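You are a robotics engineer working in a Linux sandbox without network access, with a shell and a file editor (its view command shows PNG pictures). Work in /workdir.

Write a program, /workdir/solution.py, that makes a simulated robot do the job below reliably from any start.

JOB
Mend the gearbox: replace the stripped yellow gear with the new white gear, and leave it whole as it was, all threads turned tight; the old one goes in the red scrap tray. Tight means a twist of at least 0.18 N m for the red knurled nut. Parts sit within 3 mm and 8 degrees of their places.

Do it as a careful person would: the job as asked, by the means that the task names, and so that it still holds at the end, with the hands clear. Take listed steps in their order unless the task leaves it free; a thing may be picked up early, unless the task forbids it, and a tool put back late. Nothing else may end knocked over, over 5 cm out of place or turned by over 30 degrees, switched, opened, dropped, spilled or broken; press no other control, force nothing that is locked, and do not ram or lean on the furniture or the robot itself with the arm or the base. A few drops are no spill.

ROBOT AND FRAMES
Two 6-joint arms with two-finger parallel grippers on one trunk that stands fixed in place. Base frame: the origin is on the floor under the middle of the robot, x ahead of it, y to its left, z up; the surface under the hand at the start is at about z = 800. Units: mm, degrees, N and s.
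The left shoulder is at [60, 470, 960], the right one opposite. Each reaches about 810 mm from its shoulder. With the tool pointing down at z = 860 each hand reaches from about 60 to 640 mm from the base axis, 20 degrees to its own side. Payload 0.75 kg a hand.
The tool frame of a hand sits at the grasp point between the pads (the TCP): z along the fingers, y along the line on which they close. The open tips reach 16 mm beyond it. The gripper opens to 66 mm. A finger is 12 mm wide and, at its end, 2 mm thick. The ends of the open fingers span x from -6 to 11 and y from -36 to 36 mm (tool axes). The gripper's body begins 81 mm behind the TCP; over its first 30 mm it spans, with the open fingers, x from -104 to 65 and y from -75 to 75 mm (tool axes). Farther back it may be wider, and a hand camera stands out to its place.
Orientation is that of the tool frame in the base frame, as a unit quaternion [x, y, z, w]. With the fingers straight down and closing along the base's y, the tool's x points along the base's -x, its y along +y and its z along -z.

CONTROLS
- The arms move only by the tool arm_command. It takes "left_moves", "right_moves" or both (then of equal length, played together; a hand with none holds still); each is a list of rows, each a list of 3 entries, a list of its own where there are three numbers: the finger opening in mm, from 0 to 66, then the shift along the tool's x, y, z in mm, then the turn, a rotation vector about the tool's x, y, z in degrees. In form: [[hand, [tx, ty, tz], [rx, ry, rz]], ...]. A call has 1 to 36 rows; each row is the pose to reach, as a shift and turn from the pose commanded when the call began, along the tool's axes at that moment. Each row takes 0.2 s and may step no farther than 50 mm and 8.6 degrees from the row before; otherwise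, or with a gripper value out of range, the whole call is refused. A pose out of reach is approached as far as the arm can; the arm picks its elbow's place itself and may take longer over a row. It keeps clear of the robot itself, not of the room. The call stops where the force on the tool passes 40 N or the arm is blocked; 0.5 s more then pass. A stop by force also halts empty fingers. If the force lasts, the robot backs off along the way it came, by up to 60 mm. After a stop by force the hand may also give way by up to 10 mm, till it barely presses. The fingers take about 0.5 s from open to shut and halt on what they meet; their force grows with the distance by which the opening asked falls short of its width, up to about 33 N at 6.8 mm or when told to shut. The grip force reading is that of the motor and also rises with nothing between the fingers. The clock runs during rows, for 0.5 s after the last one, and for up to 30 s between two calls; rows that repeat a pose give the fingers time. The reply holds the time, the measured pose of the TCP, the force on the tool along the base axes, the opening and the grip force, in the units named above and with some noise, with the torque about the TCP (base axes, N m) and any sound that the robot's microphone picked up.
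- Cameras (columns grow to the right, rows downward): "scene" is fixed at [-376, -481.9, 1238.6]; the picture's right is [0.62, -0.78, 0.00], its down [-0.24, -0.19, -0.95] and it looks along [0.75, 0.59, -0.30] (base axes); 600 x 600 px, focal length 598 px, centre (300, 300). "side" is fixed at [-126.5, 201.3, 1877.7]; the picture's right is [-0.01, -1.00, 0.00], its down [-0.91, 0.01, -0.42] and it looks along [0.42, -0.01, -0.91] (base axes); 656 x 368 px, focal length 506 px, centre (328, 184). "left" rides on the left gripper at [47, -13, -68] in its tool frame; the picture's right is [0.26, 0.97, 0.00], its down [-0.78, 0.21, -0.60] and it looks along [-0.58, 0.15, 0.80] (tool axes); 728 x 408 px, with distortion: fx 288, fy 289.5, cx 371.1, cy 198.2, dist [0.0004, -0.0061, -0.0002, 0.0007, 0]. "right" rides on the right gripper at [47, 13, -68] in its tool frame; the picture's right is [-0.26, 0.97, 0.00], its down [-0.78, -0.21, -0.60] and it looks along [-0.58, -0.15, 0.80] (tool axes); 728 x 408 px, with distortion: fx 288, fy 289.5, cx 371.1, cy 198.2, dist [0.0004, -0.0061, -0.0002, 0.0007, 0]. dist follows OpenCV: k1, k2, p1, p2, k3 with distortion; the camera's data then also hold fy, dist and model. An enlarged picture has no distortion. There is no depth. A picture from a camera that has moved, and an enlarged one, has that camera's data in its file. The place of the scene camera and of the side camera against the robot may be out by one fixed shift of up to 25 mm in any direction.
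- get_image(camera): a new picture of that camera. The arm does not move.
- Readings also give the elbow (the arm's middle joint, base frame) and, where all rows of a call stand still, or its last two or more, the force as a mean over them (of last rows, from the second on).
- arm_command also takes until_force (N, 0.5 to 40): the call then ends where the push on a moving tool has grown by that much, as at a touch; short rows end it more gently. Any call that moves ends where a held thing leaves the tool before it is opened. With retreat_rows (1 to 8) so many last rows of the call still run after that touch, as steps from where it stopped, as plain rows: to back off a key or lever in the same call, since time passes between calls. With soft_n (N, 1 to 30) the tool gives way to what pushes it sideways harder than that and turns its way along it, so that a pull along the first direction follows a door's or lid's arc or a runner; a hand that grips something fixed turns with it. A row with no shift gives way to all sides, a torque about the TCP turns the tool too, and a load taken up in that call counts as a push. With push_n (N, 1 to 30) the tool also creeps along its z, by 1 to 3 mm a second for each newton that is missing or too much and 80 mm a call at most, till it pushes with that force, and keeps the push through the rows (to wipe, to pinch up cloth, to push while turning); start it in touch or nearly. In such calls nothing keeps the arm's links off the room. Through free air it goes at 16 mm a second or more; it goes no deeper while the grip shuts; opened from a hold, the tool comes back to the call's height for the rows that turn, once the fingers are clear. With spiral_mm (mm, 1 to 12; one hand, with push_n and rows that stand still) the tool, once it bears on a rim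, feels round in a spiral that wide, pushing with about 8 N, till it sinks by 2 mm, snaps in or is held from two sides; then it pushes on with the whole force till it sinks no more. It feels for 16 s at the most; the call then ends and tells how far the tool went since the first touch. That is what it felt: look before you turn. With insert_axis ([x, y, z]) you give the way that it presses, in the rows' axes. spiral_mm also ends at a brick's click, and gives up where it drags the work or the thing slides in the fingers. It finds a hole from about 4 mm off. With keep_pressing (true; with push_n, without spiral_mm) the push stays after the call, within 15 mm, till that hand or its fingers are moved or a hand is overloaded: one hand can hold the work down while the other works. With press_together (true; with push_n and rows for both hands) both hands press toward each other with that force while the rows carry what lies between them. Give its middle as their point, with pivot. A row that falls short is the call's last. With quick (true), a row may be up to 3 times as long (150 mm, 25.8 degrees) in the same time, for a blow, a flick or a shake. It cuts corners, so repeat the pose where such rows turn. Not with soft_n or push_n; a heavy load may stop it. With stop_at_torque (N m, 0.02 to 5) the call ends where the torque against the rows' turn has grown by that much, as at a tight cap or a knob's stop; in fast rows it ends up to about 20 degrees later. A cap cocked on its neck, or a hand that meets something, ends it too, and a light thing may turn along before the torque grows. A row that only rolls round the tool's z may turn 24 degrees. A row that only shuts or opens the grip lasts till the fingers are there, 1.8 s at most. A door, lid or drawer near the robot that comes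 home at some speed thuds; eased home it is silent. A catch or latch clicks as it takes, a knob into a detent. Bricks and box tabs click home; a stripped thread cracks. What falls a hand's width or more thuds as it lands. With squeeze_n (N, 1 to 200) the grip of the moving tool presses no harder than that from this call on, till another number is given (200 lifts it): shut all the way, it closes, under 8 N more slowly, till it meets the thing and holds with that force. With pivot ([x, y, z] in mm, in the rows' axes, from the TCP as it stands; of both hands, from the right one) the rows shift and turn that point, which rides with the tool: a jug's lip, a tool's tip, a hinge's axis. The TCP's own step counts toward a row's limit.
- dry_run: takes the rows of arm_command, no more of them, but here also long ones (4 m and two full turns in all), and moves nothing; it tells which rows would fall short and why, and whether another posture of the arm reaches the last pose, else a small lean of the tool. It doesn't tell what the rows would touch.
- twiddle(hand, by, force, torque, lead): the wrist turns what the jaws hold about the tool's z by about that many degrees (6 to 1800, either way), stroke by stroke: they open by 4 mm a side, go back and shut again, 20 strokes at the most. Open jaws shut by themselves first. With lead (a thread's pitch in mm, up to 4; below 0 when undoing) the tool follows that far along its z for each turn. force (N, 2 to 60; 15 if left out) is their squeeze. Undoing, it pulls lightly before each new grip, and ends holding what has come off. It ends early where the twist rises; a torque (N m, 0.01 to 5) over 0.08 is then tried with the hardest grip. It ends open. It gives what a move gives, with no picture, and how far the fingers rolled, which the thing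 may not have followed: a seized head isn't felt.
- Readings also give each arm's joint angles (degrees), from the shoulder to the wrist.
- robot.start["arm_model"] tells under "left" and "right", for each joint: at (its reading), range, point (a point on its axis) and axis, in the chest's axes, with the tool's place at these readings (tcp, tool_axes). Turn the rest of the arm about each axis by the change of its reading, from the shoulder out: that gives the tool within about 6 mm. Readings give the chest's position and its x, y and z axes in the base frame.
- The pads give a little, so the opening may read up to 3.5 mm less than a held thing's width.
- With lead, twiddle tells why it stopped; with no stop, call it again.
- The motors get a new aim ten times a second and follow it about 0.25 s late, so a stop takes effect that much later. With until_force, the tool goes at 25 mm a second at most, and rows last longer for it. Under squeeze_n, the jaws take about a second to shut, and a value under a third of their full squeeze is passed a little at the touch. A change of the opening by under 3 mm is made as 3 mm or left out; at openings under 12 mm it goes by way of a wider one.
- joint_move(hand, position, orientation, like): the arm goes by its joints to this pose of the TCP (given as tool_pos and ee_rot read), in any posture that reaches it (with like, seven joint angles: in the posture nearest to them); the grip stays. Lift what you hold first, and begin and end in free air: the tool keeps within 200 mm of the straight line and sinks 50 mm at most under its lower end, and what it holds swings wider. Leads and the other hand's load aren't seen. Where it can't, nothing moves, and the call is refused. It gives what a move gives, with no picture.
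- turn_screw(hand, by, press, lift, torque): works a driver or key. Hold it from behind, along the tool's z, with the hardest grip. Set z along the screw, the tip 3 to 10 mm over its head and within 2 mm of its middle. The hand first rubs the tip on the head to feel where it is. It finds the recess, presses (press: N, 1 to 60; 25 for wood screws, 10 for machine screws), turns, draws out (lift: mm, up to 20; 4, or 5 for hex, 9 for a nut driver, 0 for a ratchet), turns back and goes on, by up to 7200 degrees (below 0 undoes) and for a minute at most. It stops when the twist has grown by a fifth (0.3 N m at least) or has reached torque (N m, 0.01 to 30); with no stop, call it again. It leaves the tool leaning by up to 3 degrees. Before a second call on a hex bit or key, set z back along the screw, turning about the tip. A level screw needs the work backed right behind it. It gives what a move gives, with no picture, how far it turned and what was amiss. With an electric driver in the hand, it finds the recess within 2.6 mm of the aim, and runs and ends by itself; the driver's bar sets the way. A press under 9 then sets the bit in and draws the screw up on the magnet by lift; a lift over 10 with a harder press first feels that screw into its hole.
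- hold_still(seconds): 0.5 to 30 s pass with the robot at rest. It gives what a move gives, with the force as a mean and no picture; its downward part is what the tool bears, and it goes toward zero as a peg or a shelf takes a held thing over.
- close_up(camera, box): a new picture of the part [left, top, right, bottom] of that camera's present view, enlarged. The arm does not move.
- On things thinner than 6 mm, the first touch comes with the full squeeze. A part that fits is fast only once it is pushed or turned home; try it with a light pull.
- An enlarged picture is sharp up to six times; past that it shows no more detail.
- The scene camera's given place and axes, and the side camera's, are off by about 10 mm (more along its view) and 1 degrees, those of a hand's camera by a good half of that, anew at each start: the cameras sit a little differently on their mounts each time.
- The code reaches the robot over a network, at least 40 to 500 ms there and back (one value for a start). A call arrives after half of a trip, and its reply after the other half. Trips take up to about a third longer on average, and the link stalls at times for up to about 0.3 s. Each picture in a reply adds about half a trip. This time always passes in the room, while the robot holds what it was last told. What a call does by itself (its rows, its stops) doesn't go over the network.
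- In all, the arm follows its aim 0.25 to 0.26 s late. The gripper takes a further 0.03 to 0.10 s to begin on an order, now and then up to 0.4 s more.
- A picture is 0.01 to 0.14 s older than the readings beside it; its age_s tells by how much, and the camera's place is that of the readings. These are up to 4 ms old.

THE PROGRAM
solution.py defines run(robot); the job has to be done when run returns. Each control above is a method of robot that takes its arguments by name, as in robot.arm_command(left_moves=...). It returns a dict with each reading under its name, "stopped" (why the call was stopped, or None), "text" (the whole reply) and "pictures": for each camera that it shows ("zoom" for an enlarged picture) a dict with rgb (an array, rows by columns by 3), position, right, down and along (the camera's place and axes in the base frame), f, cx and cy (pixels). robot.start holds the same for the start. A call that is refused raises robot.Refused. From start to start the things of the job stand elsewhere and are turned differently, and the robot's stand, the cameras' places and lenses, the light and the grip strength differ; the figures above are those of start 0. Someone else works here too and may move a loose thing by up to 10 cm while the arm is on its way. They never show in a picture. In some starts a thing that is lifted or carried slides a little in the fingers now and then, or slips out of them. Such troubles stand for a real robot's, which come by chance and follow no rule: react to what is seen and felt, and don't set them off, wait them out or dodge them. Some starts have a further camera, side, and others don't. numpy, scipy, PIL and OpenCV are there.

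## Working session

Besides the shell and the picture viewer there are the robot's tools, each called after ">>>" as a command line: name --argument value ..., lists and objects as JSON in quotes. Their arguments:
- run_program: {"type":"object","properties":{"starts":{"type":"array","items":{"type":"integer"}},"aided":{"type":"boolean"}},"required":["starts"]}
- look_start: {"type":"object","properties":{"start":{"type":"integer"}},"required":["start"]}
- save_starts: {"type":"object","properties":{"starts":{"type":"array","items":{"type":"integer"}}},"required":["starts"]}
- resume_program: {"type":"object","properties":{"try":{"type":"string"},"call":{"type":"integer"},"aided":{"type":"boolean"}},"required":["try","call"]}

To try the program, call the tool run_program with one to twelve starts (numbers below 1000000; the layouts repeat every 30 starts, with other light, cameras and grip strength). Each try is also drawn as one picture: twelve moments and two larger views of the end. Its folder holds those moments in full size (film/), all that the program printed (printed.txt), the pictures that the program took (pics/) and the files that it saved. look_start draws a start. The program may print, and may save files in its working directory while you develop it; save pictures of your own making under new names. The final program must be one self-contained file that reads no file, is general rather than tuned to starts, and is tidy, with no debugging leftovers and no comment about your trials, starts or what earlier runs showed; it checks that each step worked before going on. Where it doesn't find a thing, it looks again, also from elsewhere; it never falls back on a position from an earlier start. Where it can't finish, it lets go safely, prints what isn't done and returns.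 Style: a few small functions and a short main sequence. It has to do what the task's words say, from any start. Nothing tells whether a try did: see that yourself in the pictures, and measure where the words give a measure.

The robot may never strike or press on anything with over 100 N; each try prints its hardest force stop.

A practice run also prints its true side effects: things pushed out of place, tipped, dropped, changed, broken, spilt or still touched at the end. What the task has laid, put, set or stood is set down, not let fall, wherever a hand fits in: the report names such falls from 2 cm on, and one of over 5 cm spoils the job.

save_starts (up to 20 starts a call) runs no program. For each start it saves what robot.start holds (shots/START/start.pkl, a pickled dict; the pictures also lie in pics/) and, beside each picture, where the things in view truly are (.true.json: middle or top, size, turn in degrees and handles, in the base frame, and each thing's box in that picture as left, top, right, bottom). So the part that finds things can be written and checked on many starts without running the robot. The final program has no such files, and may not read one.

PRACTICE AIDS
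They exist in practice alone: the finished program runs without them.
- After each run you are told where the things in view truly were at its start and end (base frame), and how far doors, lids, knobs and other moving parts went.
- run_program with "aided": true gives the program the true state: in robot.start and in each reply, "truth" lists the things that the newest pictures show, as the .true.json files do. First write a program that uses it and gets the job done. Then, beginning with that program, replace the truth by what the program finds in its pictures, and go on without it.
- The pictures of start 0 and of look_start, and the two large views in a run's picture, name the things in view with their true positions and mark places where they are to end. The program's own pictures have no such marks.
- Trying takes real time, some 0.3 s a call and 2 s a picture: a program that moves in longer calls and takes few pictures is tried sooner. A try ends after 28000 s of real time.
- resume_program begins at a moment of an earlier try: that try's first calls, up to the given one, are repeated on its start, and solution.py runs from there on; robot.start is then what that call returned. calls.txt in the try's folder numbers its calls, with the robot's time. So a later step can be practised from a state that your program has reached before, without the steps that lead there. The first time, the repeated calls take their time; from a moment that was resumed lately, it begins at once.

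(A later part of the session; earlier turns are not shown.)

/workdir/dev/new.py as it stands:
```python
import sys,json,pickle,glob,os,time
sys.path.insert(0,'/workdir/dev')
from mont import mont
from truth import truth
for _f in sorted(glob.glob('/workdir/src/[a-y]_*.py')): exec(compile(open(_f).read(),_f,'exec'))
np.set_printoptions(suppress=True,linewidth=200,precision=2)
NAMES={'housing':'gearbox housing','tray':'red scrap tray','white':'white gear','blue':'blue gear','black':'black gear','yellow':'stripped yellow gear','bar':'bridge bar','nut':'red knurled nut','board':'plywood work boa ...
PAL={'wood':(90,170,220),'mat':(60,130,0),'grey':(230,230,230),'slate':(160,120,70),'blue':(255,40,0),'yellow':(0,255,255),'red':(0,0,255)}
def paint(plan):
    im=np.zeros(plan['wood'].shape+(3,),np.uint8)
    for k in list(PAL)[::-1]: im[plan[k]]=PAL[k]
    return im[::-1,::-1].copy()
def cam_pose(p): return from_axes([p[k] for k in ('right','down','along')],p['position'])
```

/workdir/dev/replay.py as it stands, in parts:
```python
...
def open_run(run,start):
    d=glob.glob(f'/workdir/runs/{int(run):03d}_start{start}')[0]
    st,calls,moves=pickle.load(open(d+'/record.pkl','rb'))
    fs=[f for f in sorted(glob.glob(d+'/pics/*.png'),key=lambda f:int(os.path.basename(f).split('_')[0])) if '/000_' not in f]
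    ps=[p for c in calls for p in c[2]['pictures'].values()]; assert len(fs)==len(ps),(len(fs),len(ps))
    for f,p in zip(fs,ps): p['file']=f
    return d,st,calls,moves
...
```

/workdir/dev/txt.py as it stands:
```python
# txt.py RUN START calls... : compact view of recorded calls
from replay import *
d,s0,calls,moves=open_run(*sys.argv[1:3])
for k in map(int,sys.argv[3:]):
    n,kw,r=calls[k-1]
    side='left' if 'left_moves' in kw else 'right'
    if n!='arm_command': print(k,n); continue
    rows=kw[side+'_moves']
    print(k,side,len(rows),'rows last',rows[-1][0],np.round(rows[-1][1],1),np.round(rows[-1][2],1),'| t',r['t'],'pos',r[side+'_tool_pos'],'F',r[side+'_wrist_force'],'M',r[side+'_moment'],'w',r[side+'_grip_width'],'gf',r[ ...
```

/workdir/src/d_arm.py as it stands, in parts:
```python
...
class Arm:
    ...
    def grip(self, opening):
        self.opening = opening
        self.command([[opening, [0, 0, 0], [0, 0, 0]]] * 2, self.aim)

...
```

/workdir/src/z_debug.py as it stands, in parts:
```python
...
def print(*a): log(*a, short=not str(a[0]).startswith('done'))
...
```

```bash
cd /workdir && cat > dev/mv.py <<'EOF'
# mv.py RUN START a b : per-call joint aims vs readings
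from replay import *
d,s0,calls,moves=open_run(*sys.argv[1:3]); a,b=map(int,sys.argv[3:5])
np.set_printoptions(precision=2,suppress=True,linewidth=220,sign=' ',floatmode='fixed')
prev=None
for k,m in enumerate(moves):
    side,q0,p2,p1,q,dr,n,free,e=m
    if a<=k<b:
        gap=(q0-prev[4]) if prev is not None and prev[0]==side else q0*0
        print(k,side[0],'creep',gap[[0,1,2,4]],'want',(p1-q0)[[0,1,2,4]],'got',(q-q0)[[0,1,2,4]],'droop',dr[[0,1,2,4]],'err',-e[:3].round(1))
    prev=m
EOF
python3 dev/mv.py 21 9 20 62
```

```text
20 r creep [ 0.00  0.00  0.00  0.00] want [ 0.76  2.15 -1.50 -1.50] got [ 0.74  2.42 -2.27 -1.07] droop [ 0.14 -1.01  1.11 -0.61] err [ 1.60  0.40  1.50]
21 r creep [ 0.00  0.00  0.00  0.00] want [ 0.02  0.07  2.47 -2.46] got [ 0.01  0.05  3.70 -2.83] droop [ 0.14 -1.01  0.70 -0.48] err [-2.20 -3.10 -6.30]
22 r creep [ 0.00  0.00  0.00  0.00] want [ 0.02  0.02 -1.23  0.37] got [ 0.02 -0.05 -1.29  0.23] droop [ 0.14 -0.99  0.72 -0.44] err [ 0.80  0.30  1.00]
23 r creep [ 0.01 -0.12 -0.02 -0.11] want [-0.03  0.16  0.14  0.17] got [-0.01 -0.03  0.37  0.37] droop [ 0.14 -0.99  0.65 -0.50] err [-1.60 -0.50  0.60]
24 r creep [ 0.00  0.00  0.00  0.00] want [-0.03  0.20 -0.23 -0.20] got [ 0.01  0.10 -0.19 -0.69] droop [ 0.14 -0.96  0.63 -0.35] err [ 0.70  1.60  0.70]
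25 r creep [ 0.00  0.00  0.00  0.00] want [-0.04  0.09 -0.05  0.49] got [ 0.01  0.01 -0.01  0.38] droop [ 0.14 -0.96  0.63 -0.32] err [ 0.10  0.40  0.60]
26 r creep [-0.03 -0.07  0.43 -0.07] want [-0.01  0.16 -0.47  0.18] got [-0.00  0.01 -0.62  0.30] droop [ 0.14 -0.96  0.68 -0.35] err [-0.10  0.50  2.20]
27 r creep [ 0.00  0.00  0.00  0.00] want [-0.01  0.15  0.15 -0.12] got [ 0.01  0.02  0.48 -0.24] droop [ 0.14 -0.96  0.58 -0.32] err [-0.80 -0.40 -0.60]
28 r creep [ 0.20 -0.01 -0.17  0.25] want [-0.22  0.13 -0.16 -0.14] got [-0.03  0.01 -0.47  0.05] droop [ 0.14 -0.96  0.67 -0.38] err [-0.90  1.80  2.80]
29 r creep [ 0.00  0.00  0.00  0.00] want [-0.19  0.13  0.31 -0.19] got [-0.08 -0.01  1.00 -0.64] droop [ 0.11 -0.96  0.46 -0.24] err [-1.30 -0.60 -2.40]
30 r creep [ 0.00  0.00  0.00  0.00] want [-0.11  0.13 -0.70  0.45] got [-0.03  0.17 -1.10  0.67] droop [ 0.11 -0.97  0.58 -0.30] err [-0.10  1.20  1.70]
31 r creep [ 0.00  0.00  0.00  0.00] want [-0.08 -0.04  0.41 -0.22] got [ 0.03 -0.21  0.95 -0.60] droop [ 0.11 -0.92  0.42 -0.19] err [-1.70  0.30 -1.20]
32 r creep [ 0.08  0.04 -0.32  0.20] want [-0.19  0.14 -0.23  0.18] got [-0.06 -0.00 -0.55  0.24] droop [ 0.07 -0.92  0.51 -0.20] err [-0.30  1.70  3.00]
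33 r creep [ 0.00  0.00  0.00  0.00] want [-0.13  0.14  0.31 -0.06] got [-0.02  0.03  0.69  0.15] droop [ 0.07 -0.92  0.40 -0.27] err [-2.20 -1.10 -1.00]
34 r creep [ 0.00  0.00  0.00  0.00] want [-0.11  0.11 -0.38 -0.21] got [ 0.00  0.07 -0.98 -0.04] droop [ 0.07 -0.90  0.58 -0.27] err [ 0.80  1.70  3.60]
35 r creep [ 0.00  0.00  0.00  0.00] want [-0.11  0.04  0.60 -0.17] got [-0.02 -0.02  0.54  0.35] droop [ 0.07 -0.90  0.60 -0.43] err [-2.00 -0.30  0.90]
36 r creep [ 0.09 -0.13  0.33 -0.69] want [-0.19  0.20 -0.26  0.17] got [-0.07  0.34 -0.62 -0.00] droop [ 0.03 -0.95  0.71 -0.43] err [ 0.10  2.40  0.60]
37 r creep [ 0.00  0.00  0.00  0.00] want [-0.12 -0.14  0.36  0.17] got [-0.19 -0.44  0.85  0.10] droop [ 0.05 -0.85  0.56 -0.41] err [-0.30 -1.80  0.20]
38 r creep [ 0.00  0.00  0.00  0.00] want [ 0.07  0.30 -0.50  0.07] got [ 0.05  0.16 -0.56  0.09] droop [ 0.06 -0.81  0.58 -0.41] err [ 0.30  0.20  1.70]
39 r creep [ 0.00  0.00  0.00  0.00] want [ 0.02  0.14  0.06 -0.02] got [ 0.01  0.01  0.49 -0.15] droop [ 0.06 -0.81  0.45 -0.37] err [-0.40 -1.20 -1.00]
40 r creep [ 0.23  0.04 -0.75  0.26] want [-0.23  0.10  0.32 -0.13] got [-0.02  0.01  0.18  0.06] droop [ 0.06 -0.81  0.49 -0.43] err [-1.90  1.50  1.50]
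41 r creep [ 0.00  0.00  0.00  0.00] want [-0.21  0.09  0.14 -0.19] got [-0.14  0.01  0.48 -0.37] droop [ 0.04 -0.81  0.39 -0.38] err [-1.40  0.20 -1.00]
42 r creep [ 0.00  0.00  0.00  0.00] want [-0.07  0.08 -0.34  0.18] got [-0.02  0.14 -0.70  0.19] droop [ 0.04 -0.83  0.50 -0.38] err [ 0.40  1.50  1.30]
43 r creep [ 0.00  0.00  0.00  0.00] want [-0.05 -0.06  0.36 -0.01] got [-0.02 -0.11  0.62 -0.59] droop [ 0.04 -0.82  0.42 -0.20] err [ 0.60  0.80 -0.90]
44 r creep [ 0.10  0.12 -0.21  0.18] want [-0.13 -0.08 -0.04  0.40] got [-0.19 -0.03 -0.59  0.41] droop [ 0.06 -0.82  0.59 -0.21] err [ 1.40  1.60  2.40]
45 r creep [ 0.00  0.00  0.00  0.00] want [ 0.06 -0.05  0.55 -0.01] got [ 0.00 -0.02  0.53  0.11] droop [ 0.06 -0.82  0.59 -0.24] err [ 0.10 -0.50 -0.30]
46 r creep [ 0.23 -0.09  0.07 -0.11] want [-0.17  0.05 -0.05 -0.01] got [-0.00 -0.00 -0.01 -0.11] droop [ 0.06 -0.82  0.59 -0.21] err [-0.90  1.00  0.30]
47 r creep [ 0.00  0.00  0.00  0.00] want [-0.16  0.05 -0.04  0.10] got [-0.14 -0.01  0.09  0.31] droop [ 0.05 -0.82  0.55 -0.28] err [-1.30 -0.50 -0.10]
48 r creep [ 0.00  0.00  0.00  0.00] want [-0.02  0.06 -0.13 -0.21] got [ 0.00  0.04 -0.20 -0.52] droop [ 0.05 -0.82  0.58 -0.19] err [ 0.70  1.30  0.60]
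49 r creep [ 0.00  0.00  0.00  0.00] want [-0.02  0.02  0.07  0.31] got [-0.02 -0.00  0.12  0.79] droop [ 0.05 -0.82  0.56 -0.33] err [-0.70 -1.80 -0.10]
50 r creep [ 0.17 -0.17 -0.03 -0.43] want [-0.17  0.19 -0.02 -0.05] got [-0.13  0.18 -0.27  0.06] droop [ 0.04 -0.81  0.64 -0.37] err [-0.00  0.90  1.40]
51 r creep [ 0.00  0.00  0.00  0.00] want [-0.04  0.01  0.25 -0.10] got [ 0.01  0.00  0.53  0.04] droop [ 0.04 -0.81  0.55 -0.37] err [-1.10 -1.20 -1.40]
52 r creep [ 0.00  0.00  0.00  0.00] want [-0.05  0.01 -0.28 -0.14] got [-0.04  0.00 -0.49 -0.33] droop [ 0.04 -0.81  0.62 -0.31] err [ 0.90  1.20  1.20]
53 r creep [ 0.00  0.00  0.00  0.00] want [-0.02  0.01  0.22  0.19] got [-0.01 -0.01  0.76  0.09] droop [ 0.04 -0.81  0.45 -0.28] err [-1.30 -1.30 -2.70]
54 r creep [ 0.05 -0.08 -0.36  0.10] want [-0.60  1.76 -8.66  6.85] got [ -0.38   2.16 -10.09   7.67] droop [-0.04 -0.95  0.94 -0.56] err [-0.60  2.90  3.60]
55 r creep [ 0.00  0.00  0.00  0.00] want [ -0.01  -1.54 -16.29  17.89] got [  0.03  -1.73 -15.53  17.18] droop [-0.04 -0.86  0.59 -0.23] err [ 0.50  0.60 -2.00]
56 r creep [ 0.00  0.00  0.00  0.00] want [  1.75 -14.38  24.97 -14.64] got [  1.73 -14.77  25.62 -15.10] droop [-0.02 -0.62  0.19  0.06] err [-0.40 -0.60  0.00]
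57 r creep [ 0.00  0.00  0.00  0.00] want [-10.47  16.09 -25.83  -5.07] got [-10.34  17.48 -29.53  -2.54] droop [-0.11 -1.55  1.53 -1.28] err [-1.60  1.40  5.20]
58 r creep [ 0.00  0.00  0.00  0.00] want [ -0.13  -5.36  27.69 -22.53] got [ -0.44  -5.60  28.41 -23.08] droop [ 0.10 -1.39  1.02 -0.90] err [ 1.30 -2.60 -1.50]
59 r creep [ 0.00  0.00  0.00  0.00] want [-0.00 -0.11 -1.82  1.95] got [ 0.02 -0.46 -1.90  1.69] droop [ 0.10 -1.24  1.06 -0.79] err [ 0.70  0.90  4.50]
60 r creep [ 0.00  0.00  0.00  0.00] want [-12.91 -19.19  29.96   9.98] got [-12.88 -20.03  31.02   9.14] droop [ 0.08 -0.69  0.37 -0.24] err [-2.20 -0.00  1.20]
61 r creep [ 0.00  0.00  0.00  0.00] want [ -0.02  -1.32 -12.64  14.01] got [  0.04  -1.71 -12.21  14.08] droop [ 0.08 -0.47  0.13 -0.27] err [-2.60  0.10  0.80]
```

```bash
cd /workdir
for s in 1 3 8 11 13 14; do echo "== $s"; sed -n '/done: put the nut on/,$p' runs/021_start$s/log.txt | awk '/mean_twist/{printf "%s ",$4} /STOPPED/{printf "STOP "} /roll/{printf "[%d w%s] ",$5,substr($NF,2)} /check_mounted/{printf "h=%s %s ",$5,$(NF-2)} /tighten ->/{print $4}' | cut -c1-260 | head -7; done
```

```text
== 1
h=5.9 y-85 0.10 [139 w25.3] [140 w25.8] [139 w25.3] [140 w25.1] [139 w25.4] [140 w25.8] [140 w25.3] STOP [97 w25.1] 0.17 0.21 0.24 0.21 0.25 0.25 0.26 0.15 False
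h=-0.0 y-87 0.08 STOP [-136 w25.1] 0.22 0.25 0.26 0.22 0.07 0.10 0.12 0.14 False
h=-0.1 y-88 0.09 STOP [-136 w25.3] 0.19 0.20 0.27 0.12 0.11 0.05 0.13 0.20 False
h=-0.0 y-89 0.09 STOP [-136 w25.9] 0.23 0.24 0.21 0.20 0.26 0.26 0.27 0.27 False
h=0.0 y-90 0.10 STOP [-137 w25.3] 0.18 0.19 0.23 0.27 0.27 0.23 0.01 0.05 False
h=-0.1 y-91 0.08 STOP [-136 w24.6] 0.15 0.16 0.22 0.22 0.22 STOP -0.01 0.04 0.12 False
h=-0.0 y-93 0.07 STOP [-137 w25.3] 0.29 0.29 0.26 0.28 0.24 0.19 0.24 0.26 False
== 3
h=6.0 y-64 0.03 [140 w25.2] [139 w25.8] [140 w25.6] [140 w25.2] [139 w25.2] [139 w25.8] [140 w25.4] STOP [79 w25.2] 0.15 0.17 0.23 0.20 0.23 0.23 0.23 0.23 False
h=-0.0 y-64 0.07 STOP [-137 w25.2] 0.24 0.24 0.27 0.25 0.20 0.17 0.22 0.17 False
h=-0.1 y-65 0.06 STOP [-136 w25.2] 0.24 0.28 0.26 0.23 0.09 0.15 0.21 0.25 False
h=-0.1 y-66 0.07 STOP [-133 w25.2] 0.24 0.25 0.28 0.27 0.17 0.18 0.21 0.28 False
h=-0.1 y-67 0.08 STOP [-135 w25.2] 0.17 0.25 0.23 0.27 0.20 0.15 0.20 0.20 False
h=-0.1 y-67 0.05 STOP [-136 w25.6] 0.04 0.19 0.25 0.29 0.29 0.25 0.12 0.18 h=0.0 y-67 True
== 8
h=6.5 y-93 0.06 [139 w25.9] [139 w25.1] [139 w25.1] [140 w25.4] [140 w25.1] [140 w24.8] [139 w23.2] STOP [138 w24.8] 0.18 0.10 0.22 0.20 0.23 0.19 0.23 0.13 False
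h=-0.3 y-74 0.07 STOP [-134 w25.1] 0.21 0.24 0.23 0.27 0.24 0.23 0.08 0.22 False
h=0.3 y-74 0.08 STOP [-136 w25.1] 0.20 0.21 0.23 0.27 0.31 0.25 0.16 0.20 False
h=0.3 y-74 0.06 STOP [-137 w25.1] 0.20 0.20 0.20 0.19 -0.02 0.09 0.11 0.15 False
h=-0.2 y-75 0.07 STOP [-137 w25.9] 0.05 0.09 0.18 0.23 0.29 0.24 0.16 0.17 False
h=0.3 y-75 0.07 STOP [-137 w25.4] 0.17 0.18 0.25 0.27 0.20 0.02 -0.03 0.06 False
h=0.3 y-75 0.03 STOP [-138 w25.1] 0.17 0.20 0.21 0.23 0.20 0.02 0.03 0.13 False
== 11
h=6.0 y-99 0.08 [140 w25.1] [139 w25.1] [140 w25.9] [139 w25.1] [140 w25.1] [139 w25.7] [140 w25.9] STOP [122 w25.1] 0.17 0.20 0.23 0.24 0.25 0.25 0.17 0.18 False
h=-0.1 y-100 0.08 STOP [-136 w25.1] 0.19 0.21 0.26 0.19 0.16 0.17 0.22 0.19 False
h=-0.1 y-100 0.08 STOP [-134 w25.1] 0.23 0.21 0.27 0.24 0.10 0.13 0.20 0.24 False
h=-0.2 y-100 0.08 STOP [-132 w25.1] 0.23 0.20 0.22 0.15 0.17 0.20 0.24 0.19 False
h=-0.1 y-100 0.08 STOP [-136 w25.4] 0.07 0.20 0.22 0.23 0.26 0.19 0.10 0.18 False
h=-0.3 y-101 0.07 STOP [-137 w25.7] 0.09 0.10 0.20 0.22 0.25 0.24 0.12 0.14 False
h=-0.1 y-101 0.07 STOP [-137 w25.4] 0.17 0.18 0.24 0.17 0.09 0.01 0.12 0.20 False
== 13
h=6.1 y-81 0.05 [140 w25.1] [139 w25.5] [139 w25.8] [139 w25.5] [139 w25.1] [139 w25.5] [139 w25.8] STOP [132 w25.1] 0.19 0.19 0.20 0.25 0.22 0.25 0.14 0.06 False
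h=0.2 y-82 0.05 STOP [-136 w25.8] 0.17 0.24 0.07 0.25 0.28 0.27 0.26 0.27 h=0.4 y-83 True
== 14
h=6.1 y-68 0.05 [140 w25.5] [140 w25.2] [140 w25.2] [140 w25.5] [140 w25.9] [140 w25.2] [140 w25.2] STOP [76 w25.9] 0.15 0.07 0.10 0.14 0.19 0.19 0.17 0.07 False
h=0.1 y-67 0.06 STOP [-136 w25.2] 0.17 0.27 0.29 0.28 0.23 0.15 0.16 0.23 False
h=0.1 y-68 0.03 STOP [-136 w25.2] 0.17 0.24 0.26 0.27 0.28 0.18 0.22 0.21 h=-0.1 y-68 True
```

```bash
cd /workdir; wc -l src/*.py; cat src/a_geo.py src/b_parts.py
```

```text
  149 src/a_geo.py
  110 src/b_parts.py
  182 src/c_see.py
  239 src/d_arm.py
  509 src/e_job.py
   95 src/z_debug.py
 1284 total
"""Mend the gearbox: take it apart, scrap the yellow gear, fit the white one and build it up again.

Things are found by colour and then measured by fitting their edges in the hand cameras' pictures.
Units are mm and degrees; poses are 4 x 4 matrices in the base frame.
"""
from collections import namedtuple

import cv2
import numpy as np
from numpy.linalg import inv, norm
from scipy.spatial import ConvexHull
from scipy.spatial.transform import Rotation


class Missing(Exception):
    """Things are not as they were thought to be; if one is named, it has to be looked for round a place."""

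    def __init__(self, name=None, place=None):
        self.name, self.place = name, place


class Stuck(Exception):
    """The job cannot go on."""


# ---------------------------------------------------------------- poses

def pose(shift=(0, 0, 0), turn=(0, 0, 0)):
    m = np.eye(4)
    m[:3, :3], m[:3, 3] = Rotation.from_rotvec(turn, degrees=True).as_matrix(), shift
    return m


def flat(x, y, z, yaw=0.0):
    return pose((x, y, z), (0, 0, yaw))


def up(height):
    return pose((0, 0, height))


def spin(yaw):
    return pose(turn=(0, 0, yaw))


def from_axes(axes, shift):
    return pose(shift, Rotation.from_matrix(np.transpose(axes)).as_rotvec(degrees=True))


def turn_of(m):
    return Rotation.from_matrix(m[:3, :3]).as_rotvec(degrees=True)


def yaw_of(m):
    return np.degrees(np.arctan2(m[1, 0], m[0, 0]))


def tilt_of(m):
    return np.degrees(np.arccos(np.clip(m[2, 2], -1, 1)))


def gap_between(a, b):
    """Shift and turn that take pose a to pose b."""
    return np.r_[b[:3, 3] - a[:3, 3], turn_of(b @ inv(a))]


def wrap(angle, period=360.0):
    return (angle + period / 2) % period - period / 2


def apply(m, points):
    return np.asarray(points, float) @ m[:3, :3].T + m[:3, 3]


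def unit(v):
    return v / (norm(v, axis=-1, keepdims=True) + 1e-9)


def circle(radius, z, x=0.0, y=0.0, n=24):
    a = np.arange(n) * 2 * np.pi / n
    return np.c_[x + radius * np.cos(a), y + radius * np.sin(a), np.full(n, z)]


def lattice(xs, ys, zs):
    return np.stack(np.meshgrid(xs, ys, zs, indexing='ij'), -1).reshape(-1, 3).astype(float)


def span(half, step):
    return np.arange(-(half // step), half // step + 1) * step


# ---------------------------------------------------------------- shapes

class Shape:
    """Edge samples to look for, and convex solids that hide what lies behind them."""

    def __init__(self, *solids):
        self.edges = np.zeros((0, 9))       # point, tangent, outward radius of a rounded edge
        self.solids, self.planes = [], []
        for points in solids:
            self.solid(points)

    def line(self, a, b, bulge=(0, 0, 0), step=2.0):
        a, b = np.array(a, float), np.array(b, float)
        n = max(1, round(norm(b - a) / step))
        points = a + (np.arange(n)[:, None] + 0.5) / n * (b - a)
        self.edges = np.r_[self.edges, np.c_[points, np.tile(np.r_[unit(b - a), bulge], (n, 1))]]

    def loop(self, points, step=2.0):
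        for a, b in zip(points, np.roll(points, -1, 0)):
            self.line(a, b, step=step)

    def solid(self, points):
        self.solids.append(points)
        self.planes.append(np.unique(ConvexHull(points).equations.round(5), axis=0))

    def drum(self, radius, z0, z1, x=0.0):
        self.solid(np.r_[circle(radius, z0, x, n=16), circle(radius, z1, x, n=16)])

    def rod(self, radius, z0, z1, x=0.0):
        for side in (1, -1):
            self.line((x, 0, z0), (x, 0, z1), (0, 0, side * radius), 1.5)
        self.drum(radius, z0, z1, x)

    def add(self, other, place):
        points, tangents, bulge = np.split(other.edges, 3, 1)
        turn = place[:3, :3].T
        self.edges = np.r_[self.edges, np.c_[apply(place, points), tangents @ turn, bulge @ turn]]
        for points in other.solids:
            self.solid(apply(place, points))
        return self

    def outline(self, eye):
        """The edge points and tangents that show from the eye; a rounded edge does only as a silhouette."""
        points, tangents, bulge = np.split(self.edges, 3, 1)
        side = np.cross(tangents, unit(points - eye))
        radius = norm(bulge, axis=1)
        facing = np.sum((unit(side) + tangents) * unit(bulge), 1)
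        shows = (norm(side, axis=1) > 0.25) & ((radius == 0) | (np.abs(facing) > 0.72))
        points = points + unit(side) * (np.sign(facing) * radius)[:, None]
        for planes in self.planes:
            start = points @ planes[:, :3].T + planes[:, 3] + 0.35
            rate = (eye - points) @ planes[:, :3].T
            t = -start / np.where(np.abs(rate) < 1e-9, 1e-9, rate)
            shows &= np.where(rate < 0, t, 0).max(1).clip(0) >= np.where(rate >= 0, t, 1).min(1).clip(None, 1)
        return points[shows], tangents[shows]

    def clearance(self, points):
        return min((points @ planes[:, :3].T + planes[:, 3]).max(1).min() for planes in self.planes)


# ---------------------------------------------------------------- what the things look like

def finger_edges(opening):
    s = Shape()
    for k in (1, -1):
        for a, b, step in (((8, -0.1, 15.55), (-1.26, -0.1, 15.55), 0.8), ((-1.26, -0.1, 15.55), (-17.42, 4.32, -30), 1.6),
                           ((8.7, 2.13, 15), (14.84, 14.96, -15), 1.6)):
            s.line(*(np.array([a, b]) + [0, opening / 2, 0]) * [1, k, 1], step=step)
    return s


def finger_solids(opening):
    finger = np.r_[lattice((-1.3, 8.7), (0, 2), 15.5), lattice((-12, 15), (3, 15), -15),
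                   lattice((-20, 20), (5, 26), -38), lattice((-26, 27), (6, 32), -62)]
    return [(finger + [0, opening / 2, 0]) * [1, k, 1] for k in (1, -1)]


def hand_shape(opening):
    return Shape(*finger_solids(opening), lattice((-35, 35), (-76, 76), (-200, -76)),
                 lattice((-104, 0), (-30, 30), (-200, -81)), lattice((25, 65), (-28, 28), (-200, -55)))


def housing_shape():
    s = Shape(np.r_[lattice((-82, 82), (-37, 37), 33), lattice((-85, 85), (-37, 37), (2, 30)),
                    lattice((-82, 82), (-40, 40), (2, 30))])
    for k in (1, -1):
        s.line((-80, 37 * k, 30), (80, 37 * k, 30), (0, 2.12 * k, 2.12))
        s.line((82 * k, -35, 30), (82 * k, 35, 30), (2.12 * k, 0, 2.12))
        s.rod(6, 35, 71, 68 * k)
        s.loop(circle(5.9, 71.3, 68 * k), 3)
        for j in (1, -1):
            s.loop(circle(3, 33.6, 77 * k, 32 * j, 16))
            s.line((82 * k, 37 * j, 8), (82 * k, 37 * j, 28), (2.12 * k, 2.12 * j, 0))
    for x, z0, z1 in ((-68, 72, 80.5), (-30, 54, 79.5), (0, 45, 90), (30, 54, 80.5), (68, 72, 80.5)):
        s.rod(3, z0, z1 - 1.2, x)
        s.loop(circle(2.1, z1, x, n=12))
    s.rod(5, 35, 43, 0)
    s.rod(5, 35, 52, 30)
    return s


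def box_shape(x, y, z):
    s = Shape(lattice((-x, x), (-y, y), (0, z)))
    for level in (0, z):
        s.loop([(x, y, level), (-x, y, level), (-x, -y, level), (x, -y, level)])
    return s


def bar_shape():
    s = box_shape(79, 11.1, 9)
    for x in (-68, -30, 0, 30, 68):
        s.loop(circle(3.7, 9, x, n=16))
    return s


def cogs(n, root, tip, root_width, tip_width, z):
    r = np.array([root, tip, tip, root])
    a = np.arange(n)[:, None] * 2 * np.pi / n + np.array([-root_width, -tip_width, tip_width, root_width]) / r / 2
    return np.stack([r * np.cos(a), r * np.sin(a), np.full(a.shape, z)], -1).reshape(-1, 3)


def nut_shape():
    s = Shape()
    for z in (4, 16):
        s.loop(cogs(24, 13, 13.5, 2.63, 0.9, z))
    s.loop(circle(3.3, 16))
    s.drum(13.3, 4, 16)
    return s


def gear_shape(top):
    s = Shape()
    for z in (0, 8):
        s.loop(cogs(36, 21.25, 23.75, 2.7, 1.17, z), 1.5)
    s.loop(top, 1.5)
    s.loop(circle(3.3, 18))
    s.drum(23.3, 0, 7.9)
    s.drum(7.3, 8, 17.9)
    return s


DOWN = pose(turn=(0, 180, 0))


def grips(height, leans=(0,), yaws=(0,), pad=3.0):
    """Tool poses in a part's frame that put the pads on its sides."""
    return [spin(yaw) @ pose((0, 0, height - 12), (0, lean, 0)) @ DOWN @ pose((-pad, 0, -12))
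            for lean in leans for yaw in yaws]


# size: half length, half width and the height at which the outline is widest; pitch: the angle between teeth;
# width: what the grip reads on it; seat and tips: its place on the housing and the heights of what goes through it
Kind = namedtuple('Kind', 'shape colour size pitch width grips seat tips', defaults=[None] * 5)
PINION_GEAR, HUB_GEAR = gear_shape(cogs(12, 6.22, 8.72, 2.35, 1.24, 18)), gear_shape(circle(6.95, 18))
GEAR_SIZE, GEAR_GRIPS = (23, 23, 7), grips(16.5, span(20, 5))
KINDS = {
    'board': Kind(None, 'wood', (300, 100, 0)),
    'housing': Kind(housing_shape(), 'slate', (85, 40, 24)),
    'tray': Kind(box_shape(50, 55, 22), 'red', (50, 55, 17)),
    'black': Kind(PINION_GEAR, None, GEAR_SIZE, 30, seat=flat(-30, 0, 35)),
    'yellow': Kind(PINION_GEAR, 'yellow', GEAR_SIZE, 30, 43.5, GEAR_GRIPS, flat(0, 0, 44), (90,)),
    'white': Kind(PINION_GEAR, 'grey', GEAR_SIZE, 30, 43.5, GEAR_GRIPS, flat(0, 0, 44), (90,)),
    'blue': Kind(HUB_GEAR, 'blue', GEAR_SIZE, 10, 43.5, GEAR_GRIPS, flat(30, 0, 53), (80.5,)),
    'bar': Kind(bar_shape(), 'grey', (79, 11, 7), None, 21.4, grips(17, span(10, 5), (0, 180)), flat(0, 0, 72), (90, 80.5)),
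    'nut': Kind(nut_shape(), 'red', (13.5, 13.5, 11), 15, 25.5, grips(19.5, span(10, 5), pad=0), flat(0, 0, 81), (90,)),
}
BOARD_Z, BOARD_THICKNESS, TRAY_FLOOR = 809.0, 9.0, 4.0
NUT_RISE, NUT_LEAD = 6.3, 1.0       # how far over its seat the nut leaves its thread; how far it rises in a turn
```

```bash
cd /workdir && cat src/c_see.py
```

```text
# ---------------------------------------------------------------- pictures

WOOD = np.array([0.13, -0.32])      # log(red / green) and log(blue / green); the other tints are relative to it
TINTS = {'wood': (0, 0), 'mat': (-1.0, 0.05), 'grey': (-0.135, 0.25), 'slate': (-0.41, 0.36), 'blue': (-0.56, 0.74),
         'yellow': (0.03, -0.36), 'red': (0.6, 0.08)}
CELL = 2.0
CELLS = np.stack(np.meshgrid(np.arange(130, 670, CELL), np.arange(-700, 700, CELL), indexing='ij'), -1)


class View:
    """One picture with its lens and the camera's pose."""

    def __init__(self, picture, at, wood=WOOD):
        self.at, self.back, self.wood = at, inv(at), wood
        self.focal = np.array([picture['f'], picture.get('fy', picture['f'])])
        self.centre = np.array([picture['cx'], picture['cy']]) - 0.5
        self.dist = np.array(picture.get('dist', np.zeros(5)), float)
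        self.rgb = cv2.GaussianBlur(picture['rgb'].astype(np.float32), (0, 0), 0.8)
        self.smooth = np.sqrt(self.rgb + 8)
        self.tint = np.log((self.rgb[..., ::2] + 6) / (self.rgb[..., 1:2] + 6))
        self.size = np.array(self.rgb.shape[1::-1])
        self.clear = np.pad(np.ones(self.size[::-1] - 6, np.uint8), 3)

    def project(self, points):
        points = apply(self.back, points)
        xy = points[..., :2] / np.maximum(points[..., 2:], 1)
        x, y = np.moveaxis(xy.clip(-2, 2), -1, 0)
        k1, k2, p1, p2, k3 = self.dist
        r = x * x + y * y
        gain = r * (k1 + r * (k2 + r * k3))
        bend = np.stack([x * gain + 2 * p1 * x * y + p2 * (r + 2 * x * x),
                         y * gain + 2 * p2 * x * y + p1 * (r + 2 * y * y)], -1)
        return (xy + bend) * self.focal + self.centre

    def index(self, pixels):
        u, v = np.moveaxis((pixels + 0.5).clip(0, self.size - 1).astype(int), -1, 0)
        return v, u

    def block(self, place, solids):
        """Leave out the part of the picture that some solids cover."""
        for points in solids:
            hull = cv2.convexHull(self.project(apply(place, points)).astype(np.int32))
            cv2.fillConvexPoly(self.clear, hull, 0)
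            cv2.polylines(self.clear, [hull], True, 0, 9)
        return self

    def balance(self):
        """The tint of the plywood in this picture."""
        tints, wood = self.tint[self.rgb.max(2) > 90], WOOD
        for width in (0.1, 0.07, 0.05, 0.05, 0.05, 0.05):
            wood = np.average(tints, 0, np.exp(-0.5 * (norm(tints - wood, axis=1) / width) ** 2) + 1e-12)
        return wood

    def colours(self, points):
        """For each colour, which of the points show it."""
        at = self.index(self.project(points))
        nearest = np.argmin([norm(self.tint[at] - self.wood - tint, axis=-1) for tint in TINTS.values()], 0)
        seen = (self.clear[at] > 0) & (self.rgb[at].max(-1) > 40)
        return {name: seen & (nearest == k) for k, name in enumerate(TINTS)}

    def edges(self, shape, place):
        """The edge points of a shape that show here, their pixels, and the directions across the edge."""
        points, tangents = shape.outline((inv(place) @ self.at)[:3, 3])
        pixels = self.project(apply(place, points))
        along = unit(self.project(apply(place, points + 0.2 * tangents)) - pixels)
        shows = self.clear[self.index(pixels)] > 0
        return points[shows], pixels[shows], along[shows, ::-1] * [1, -1]

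    def match(self, pixels, normals, reach):
        """For each sample, the offset along its normal to the likeliest edge, and that edge's strength."""
        steps = span(np.ceil(reach) + 2, 0.5)
        spots = pixels[:, None] + steps[:, None] * normals[:, None]
        along = normals[:, None, ::-1] * [1, -1]
        before, on, after = (cv2.remap(self.smooth, (spots + k * along).astype(np.float32), None, cv2.INTER_LINEAR,
                                       borderMode=cv2.BORDER_REPLICATE) for k in (-1, 0, 1))
        profile = (before + on + after) / 3
        across = norm(profile[:, 2:] - profile[:, :-2], axis=2)
        aslant = norm(after - before, axis=2)[:, 1:-1] / 2
        peak = (across[:, 1:-1] >= across[:, 2:]) & (across[:, 1:-1] > across[:, :-2])
        strength = (across - aslant).clip(0)[:, 1:-1] * peak * self.clear[self.index(spots[:, 2:-2])]
        best = np.argmax(np.sqrt(strength) * np.exp(-1.5 * (steps[2:-2] / reach) ** 2), 1)
        rows = np.arange(len(best))
        a, b, c = (across[rows, best + k] for k in range(3))
        return steps[best + 2] + 0.25 * (c - a) / np.maximum(2 * b - a - c, 1e-6) * peak[rows, best], strength[rows, best]

    def edge_maps(self, slack):
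        """For eight directions: whether an edge across that direction lies within `slack` pixels."""
        blur = cv2.GaussianBlur(self.smooth, (0, 0), 0.8)
        gx, gy = (cv2.Sobel(blur, cv2.CV_32F, *d) / 8 for d in ((1, 0), (0, 1)))
        xx, yy, xy = ((a * b).sum(2) for a, b in ((gx, gx), (gy, gy), (gx, gy)))
        size, angle = (xx + yy) / (xx + yy + 0.25 ** 2), np.arctan2(2 * xy, xx - yy)
        disc = cv2.getStructuringElement(cv2.MORPH_ELLIPSE, (2 * slack + 1,) * 2)
        maps = [cv2.dilate(size * np.cos(angle - np.float32(k * np.pi / 4)).clip(0) ** 4, disc) for k in range(8)]
        return np.where(self.clear, [cv2.blur(m, (slack + 1, slack + 1)) for m in maps], 0.3)


def search(view, shape, places, shifts, slack=2, keep=6):
    """The few best of all `places` moved by all `shifts`, by the edges under their outline."""
    maps, found = view.edge_maps(slack), []
    for place in places:
        points, _, normals = view.edges(shape, place)
        if len(points) < 20:
            continue
        some = np.linspace(0, len(points) - 1, min(len(points), 200)).astype(int)
        way = np.round(np.arctan2(normals[some, 1], normals[some, 0]) * 8 / np.pi).astype(int) % 8
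        pixels = view.project(apply(place, points[some]) + shifts[:, None])
        weight = 1 / np.sqrt(np.bincount(way)[way] + 5)
        score = maps[(way, *view.index(pixels))] @ weight / weight.sum()
        for _ in range(3):
            best = np.argmax(score)
            found.append((score[best], pose(shifts[best]) @ place))
            score[norm(pixels - pixels[best], axis=2).mean(1) < 2 * slack] = -1
    return [place for _, place in sorted(found, key=lambda f: -f[0])[:keep]]


def fit(views, shape, place, spread):
    """Move a shape till its edges lie on the pictures' edges; returns the share of them found, and its place.

    `spread` tells how far it may shift along its axes and turn about them.
    """
    start, prior = place, np.diag(1.0 / np.square(spread))
    for reach in (6, 4, 3, 2, 1.5):
        rows = []
        for view in views:
            points, pixels, normals = view.edges(shape, place)
            if len(points) < 20:
                return 0.0, place
            gap, strength = view.match(pixels, normals, reach)
            moved = [view.project(apply(place @ pose(d[:3], d[3:]), points)) for d in np.eye(6) * 0.01]
            rows.append(np.c_[np.sum((moved - pixels) * normals, 2).T / 0.01, gap, strength / (strength + 0.15)])
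        rows = np.concatenate(rows)
        slopes, gaps, weights = rows[:, :6], rows[:, 6], rows[:, 7]
        pull, step = prior @ gap_between(np.eye(4), inv(place) @ start), np.zeros(6)
        for scale in np.geomspace(reach, reach / 3, 6):
            w = weights / (1 + ((gaps - slopes @ step) / scale) ** 2) ** 2 * min(1, 150 / len(rows)) / (2 * scale) ** 2
            step = np.linalg.solve(slopes.T * w @ slopes + prior, slopes.T * w @ gaps + pull)
        place = place @ pose(step[:3], step[3:])
    return np.mean((np.abs(gaps - slopes @ step) < 1.0) & (weights > 0.3)), place


def find(views, shape, places, shifts, spread, slack=2):
    """The share of edges found and the place of the best fit near any of `places` moved by any of `shifts`."""
    fits = [fit(views, shape, place, spread) for place in search(views[0], shape, places, shifts, slack)]
    return max(fits, key=lambda f: f[0], default=(0.0, places[0]))


def ground_plan(views, z):
    """For each colour, the cells at height z that show it in any view."""
    seen = [view.colours(np.dstack([CELLS, np.full(CELLS.shape[:2], z)])) for view in views]
    return {name: np.any([s[name] for s in seen], 0) for name in TINTS}


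def beyond(kind, points):
    """How far points (in a thing's frame) lie outside its footprint."""
    x, y, _ = kind.size
    return norm(points[..., :2], axis=-1) - x if kind.pitch else (np.abs(points[..., :2]) - [x, y]).max(-1)


def colour_spots(views, kind, z, near=None, radius=0.0):
    """Places at height z where a thing's colour fills its footprint and ends there, best first."""
    plan = ground_plan(views, z + kind.size[2])
    own = plan[kind.colour].astype(np.float32)
    ground = (plan['wood'] | plan['mat']) * (1 - own)
    steps = span(np.hypot(*kind.size[:2]) + 16, CELL)
    yaws = [0] if kind.pitch else np.arange(0, 180, 200 / max(kind.size[0], 40))
    best, turn = np.zeros(own.shape), np.zeros(own.shape)
    for yaw in yaws:
        out = beyond(kind, apply(spin(-yaw), lattice(steps, steps, 0))).reshape(len(steps), -1)
        inner, ring = out < 0, (out > 4) & (out < 14)
        score = (cv2.filter2D(own - 0.5 * ground, -1, inner / inner.sum())
                 + cv2.filter2D(0.3 * ground - own, -1, ring / ring.sum()))
        best, turn = np.maximum(best, score), np.where(score > best, yaw, turn)
    if near is not None:
        best[norm(CELLS - near[:2, 3], axis=2) > radius] = 0
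    spots = []
    while best.max() > 0.3 and len(spots) < 3:
        at = np.unravel_index(np.argmax(best), best.shape)
        spots.append((best[at], flat(*CELLS[at], z, turn[at])))
        best[norm(CELLS - CELLS[at], axis=2) < 1.5 * kind.size[0]] = 0
    return spots
```

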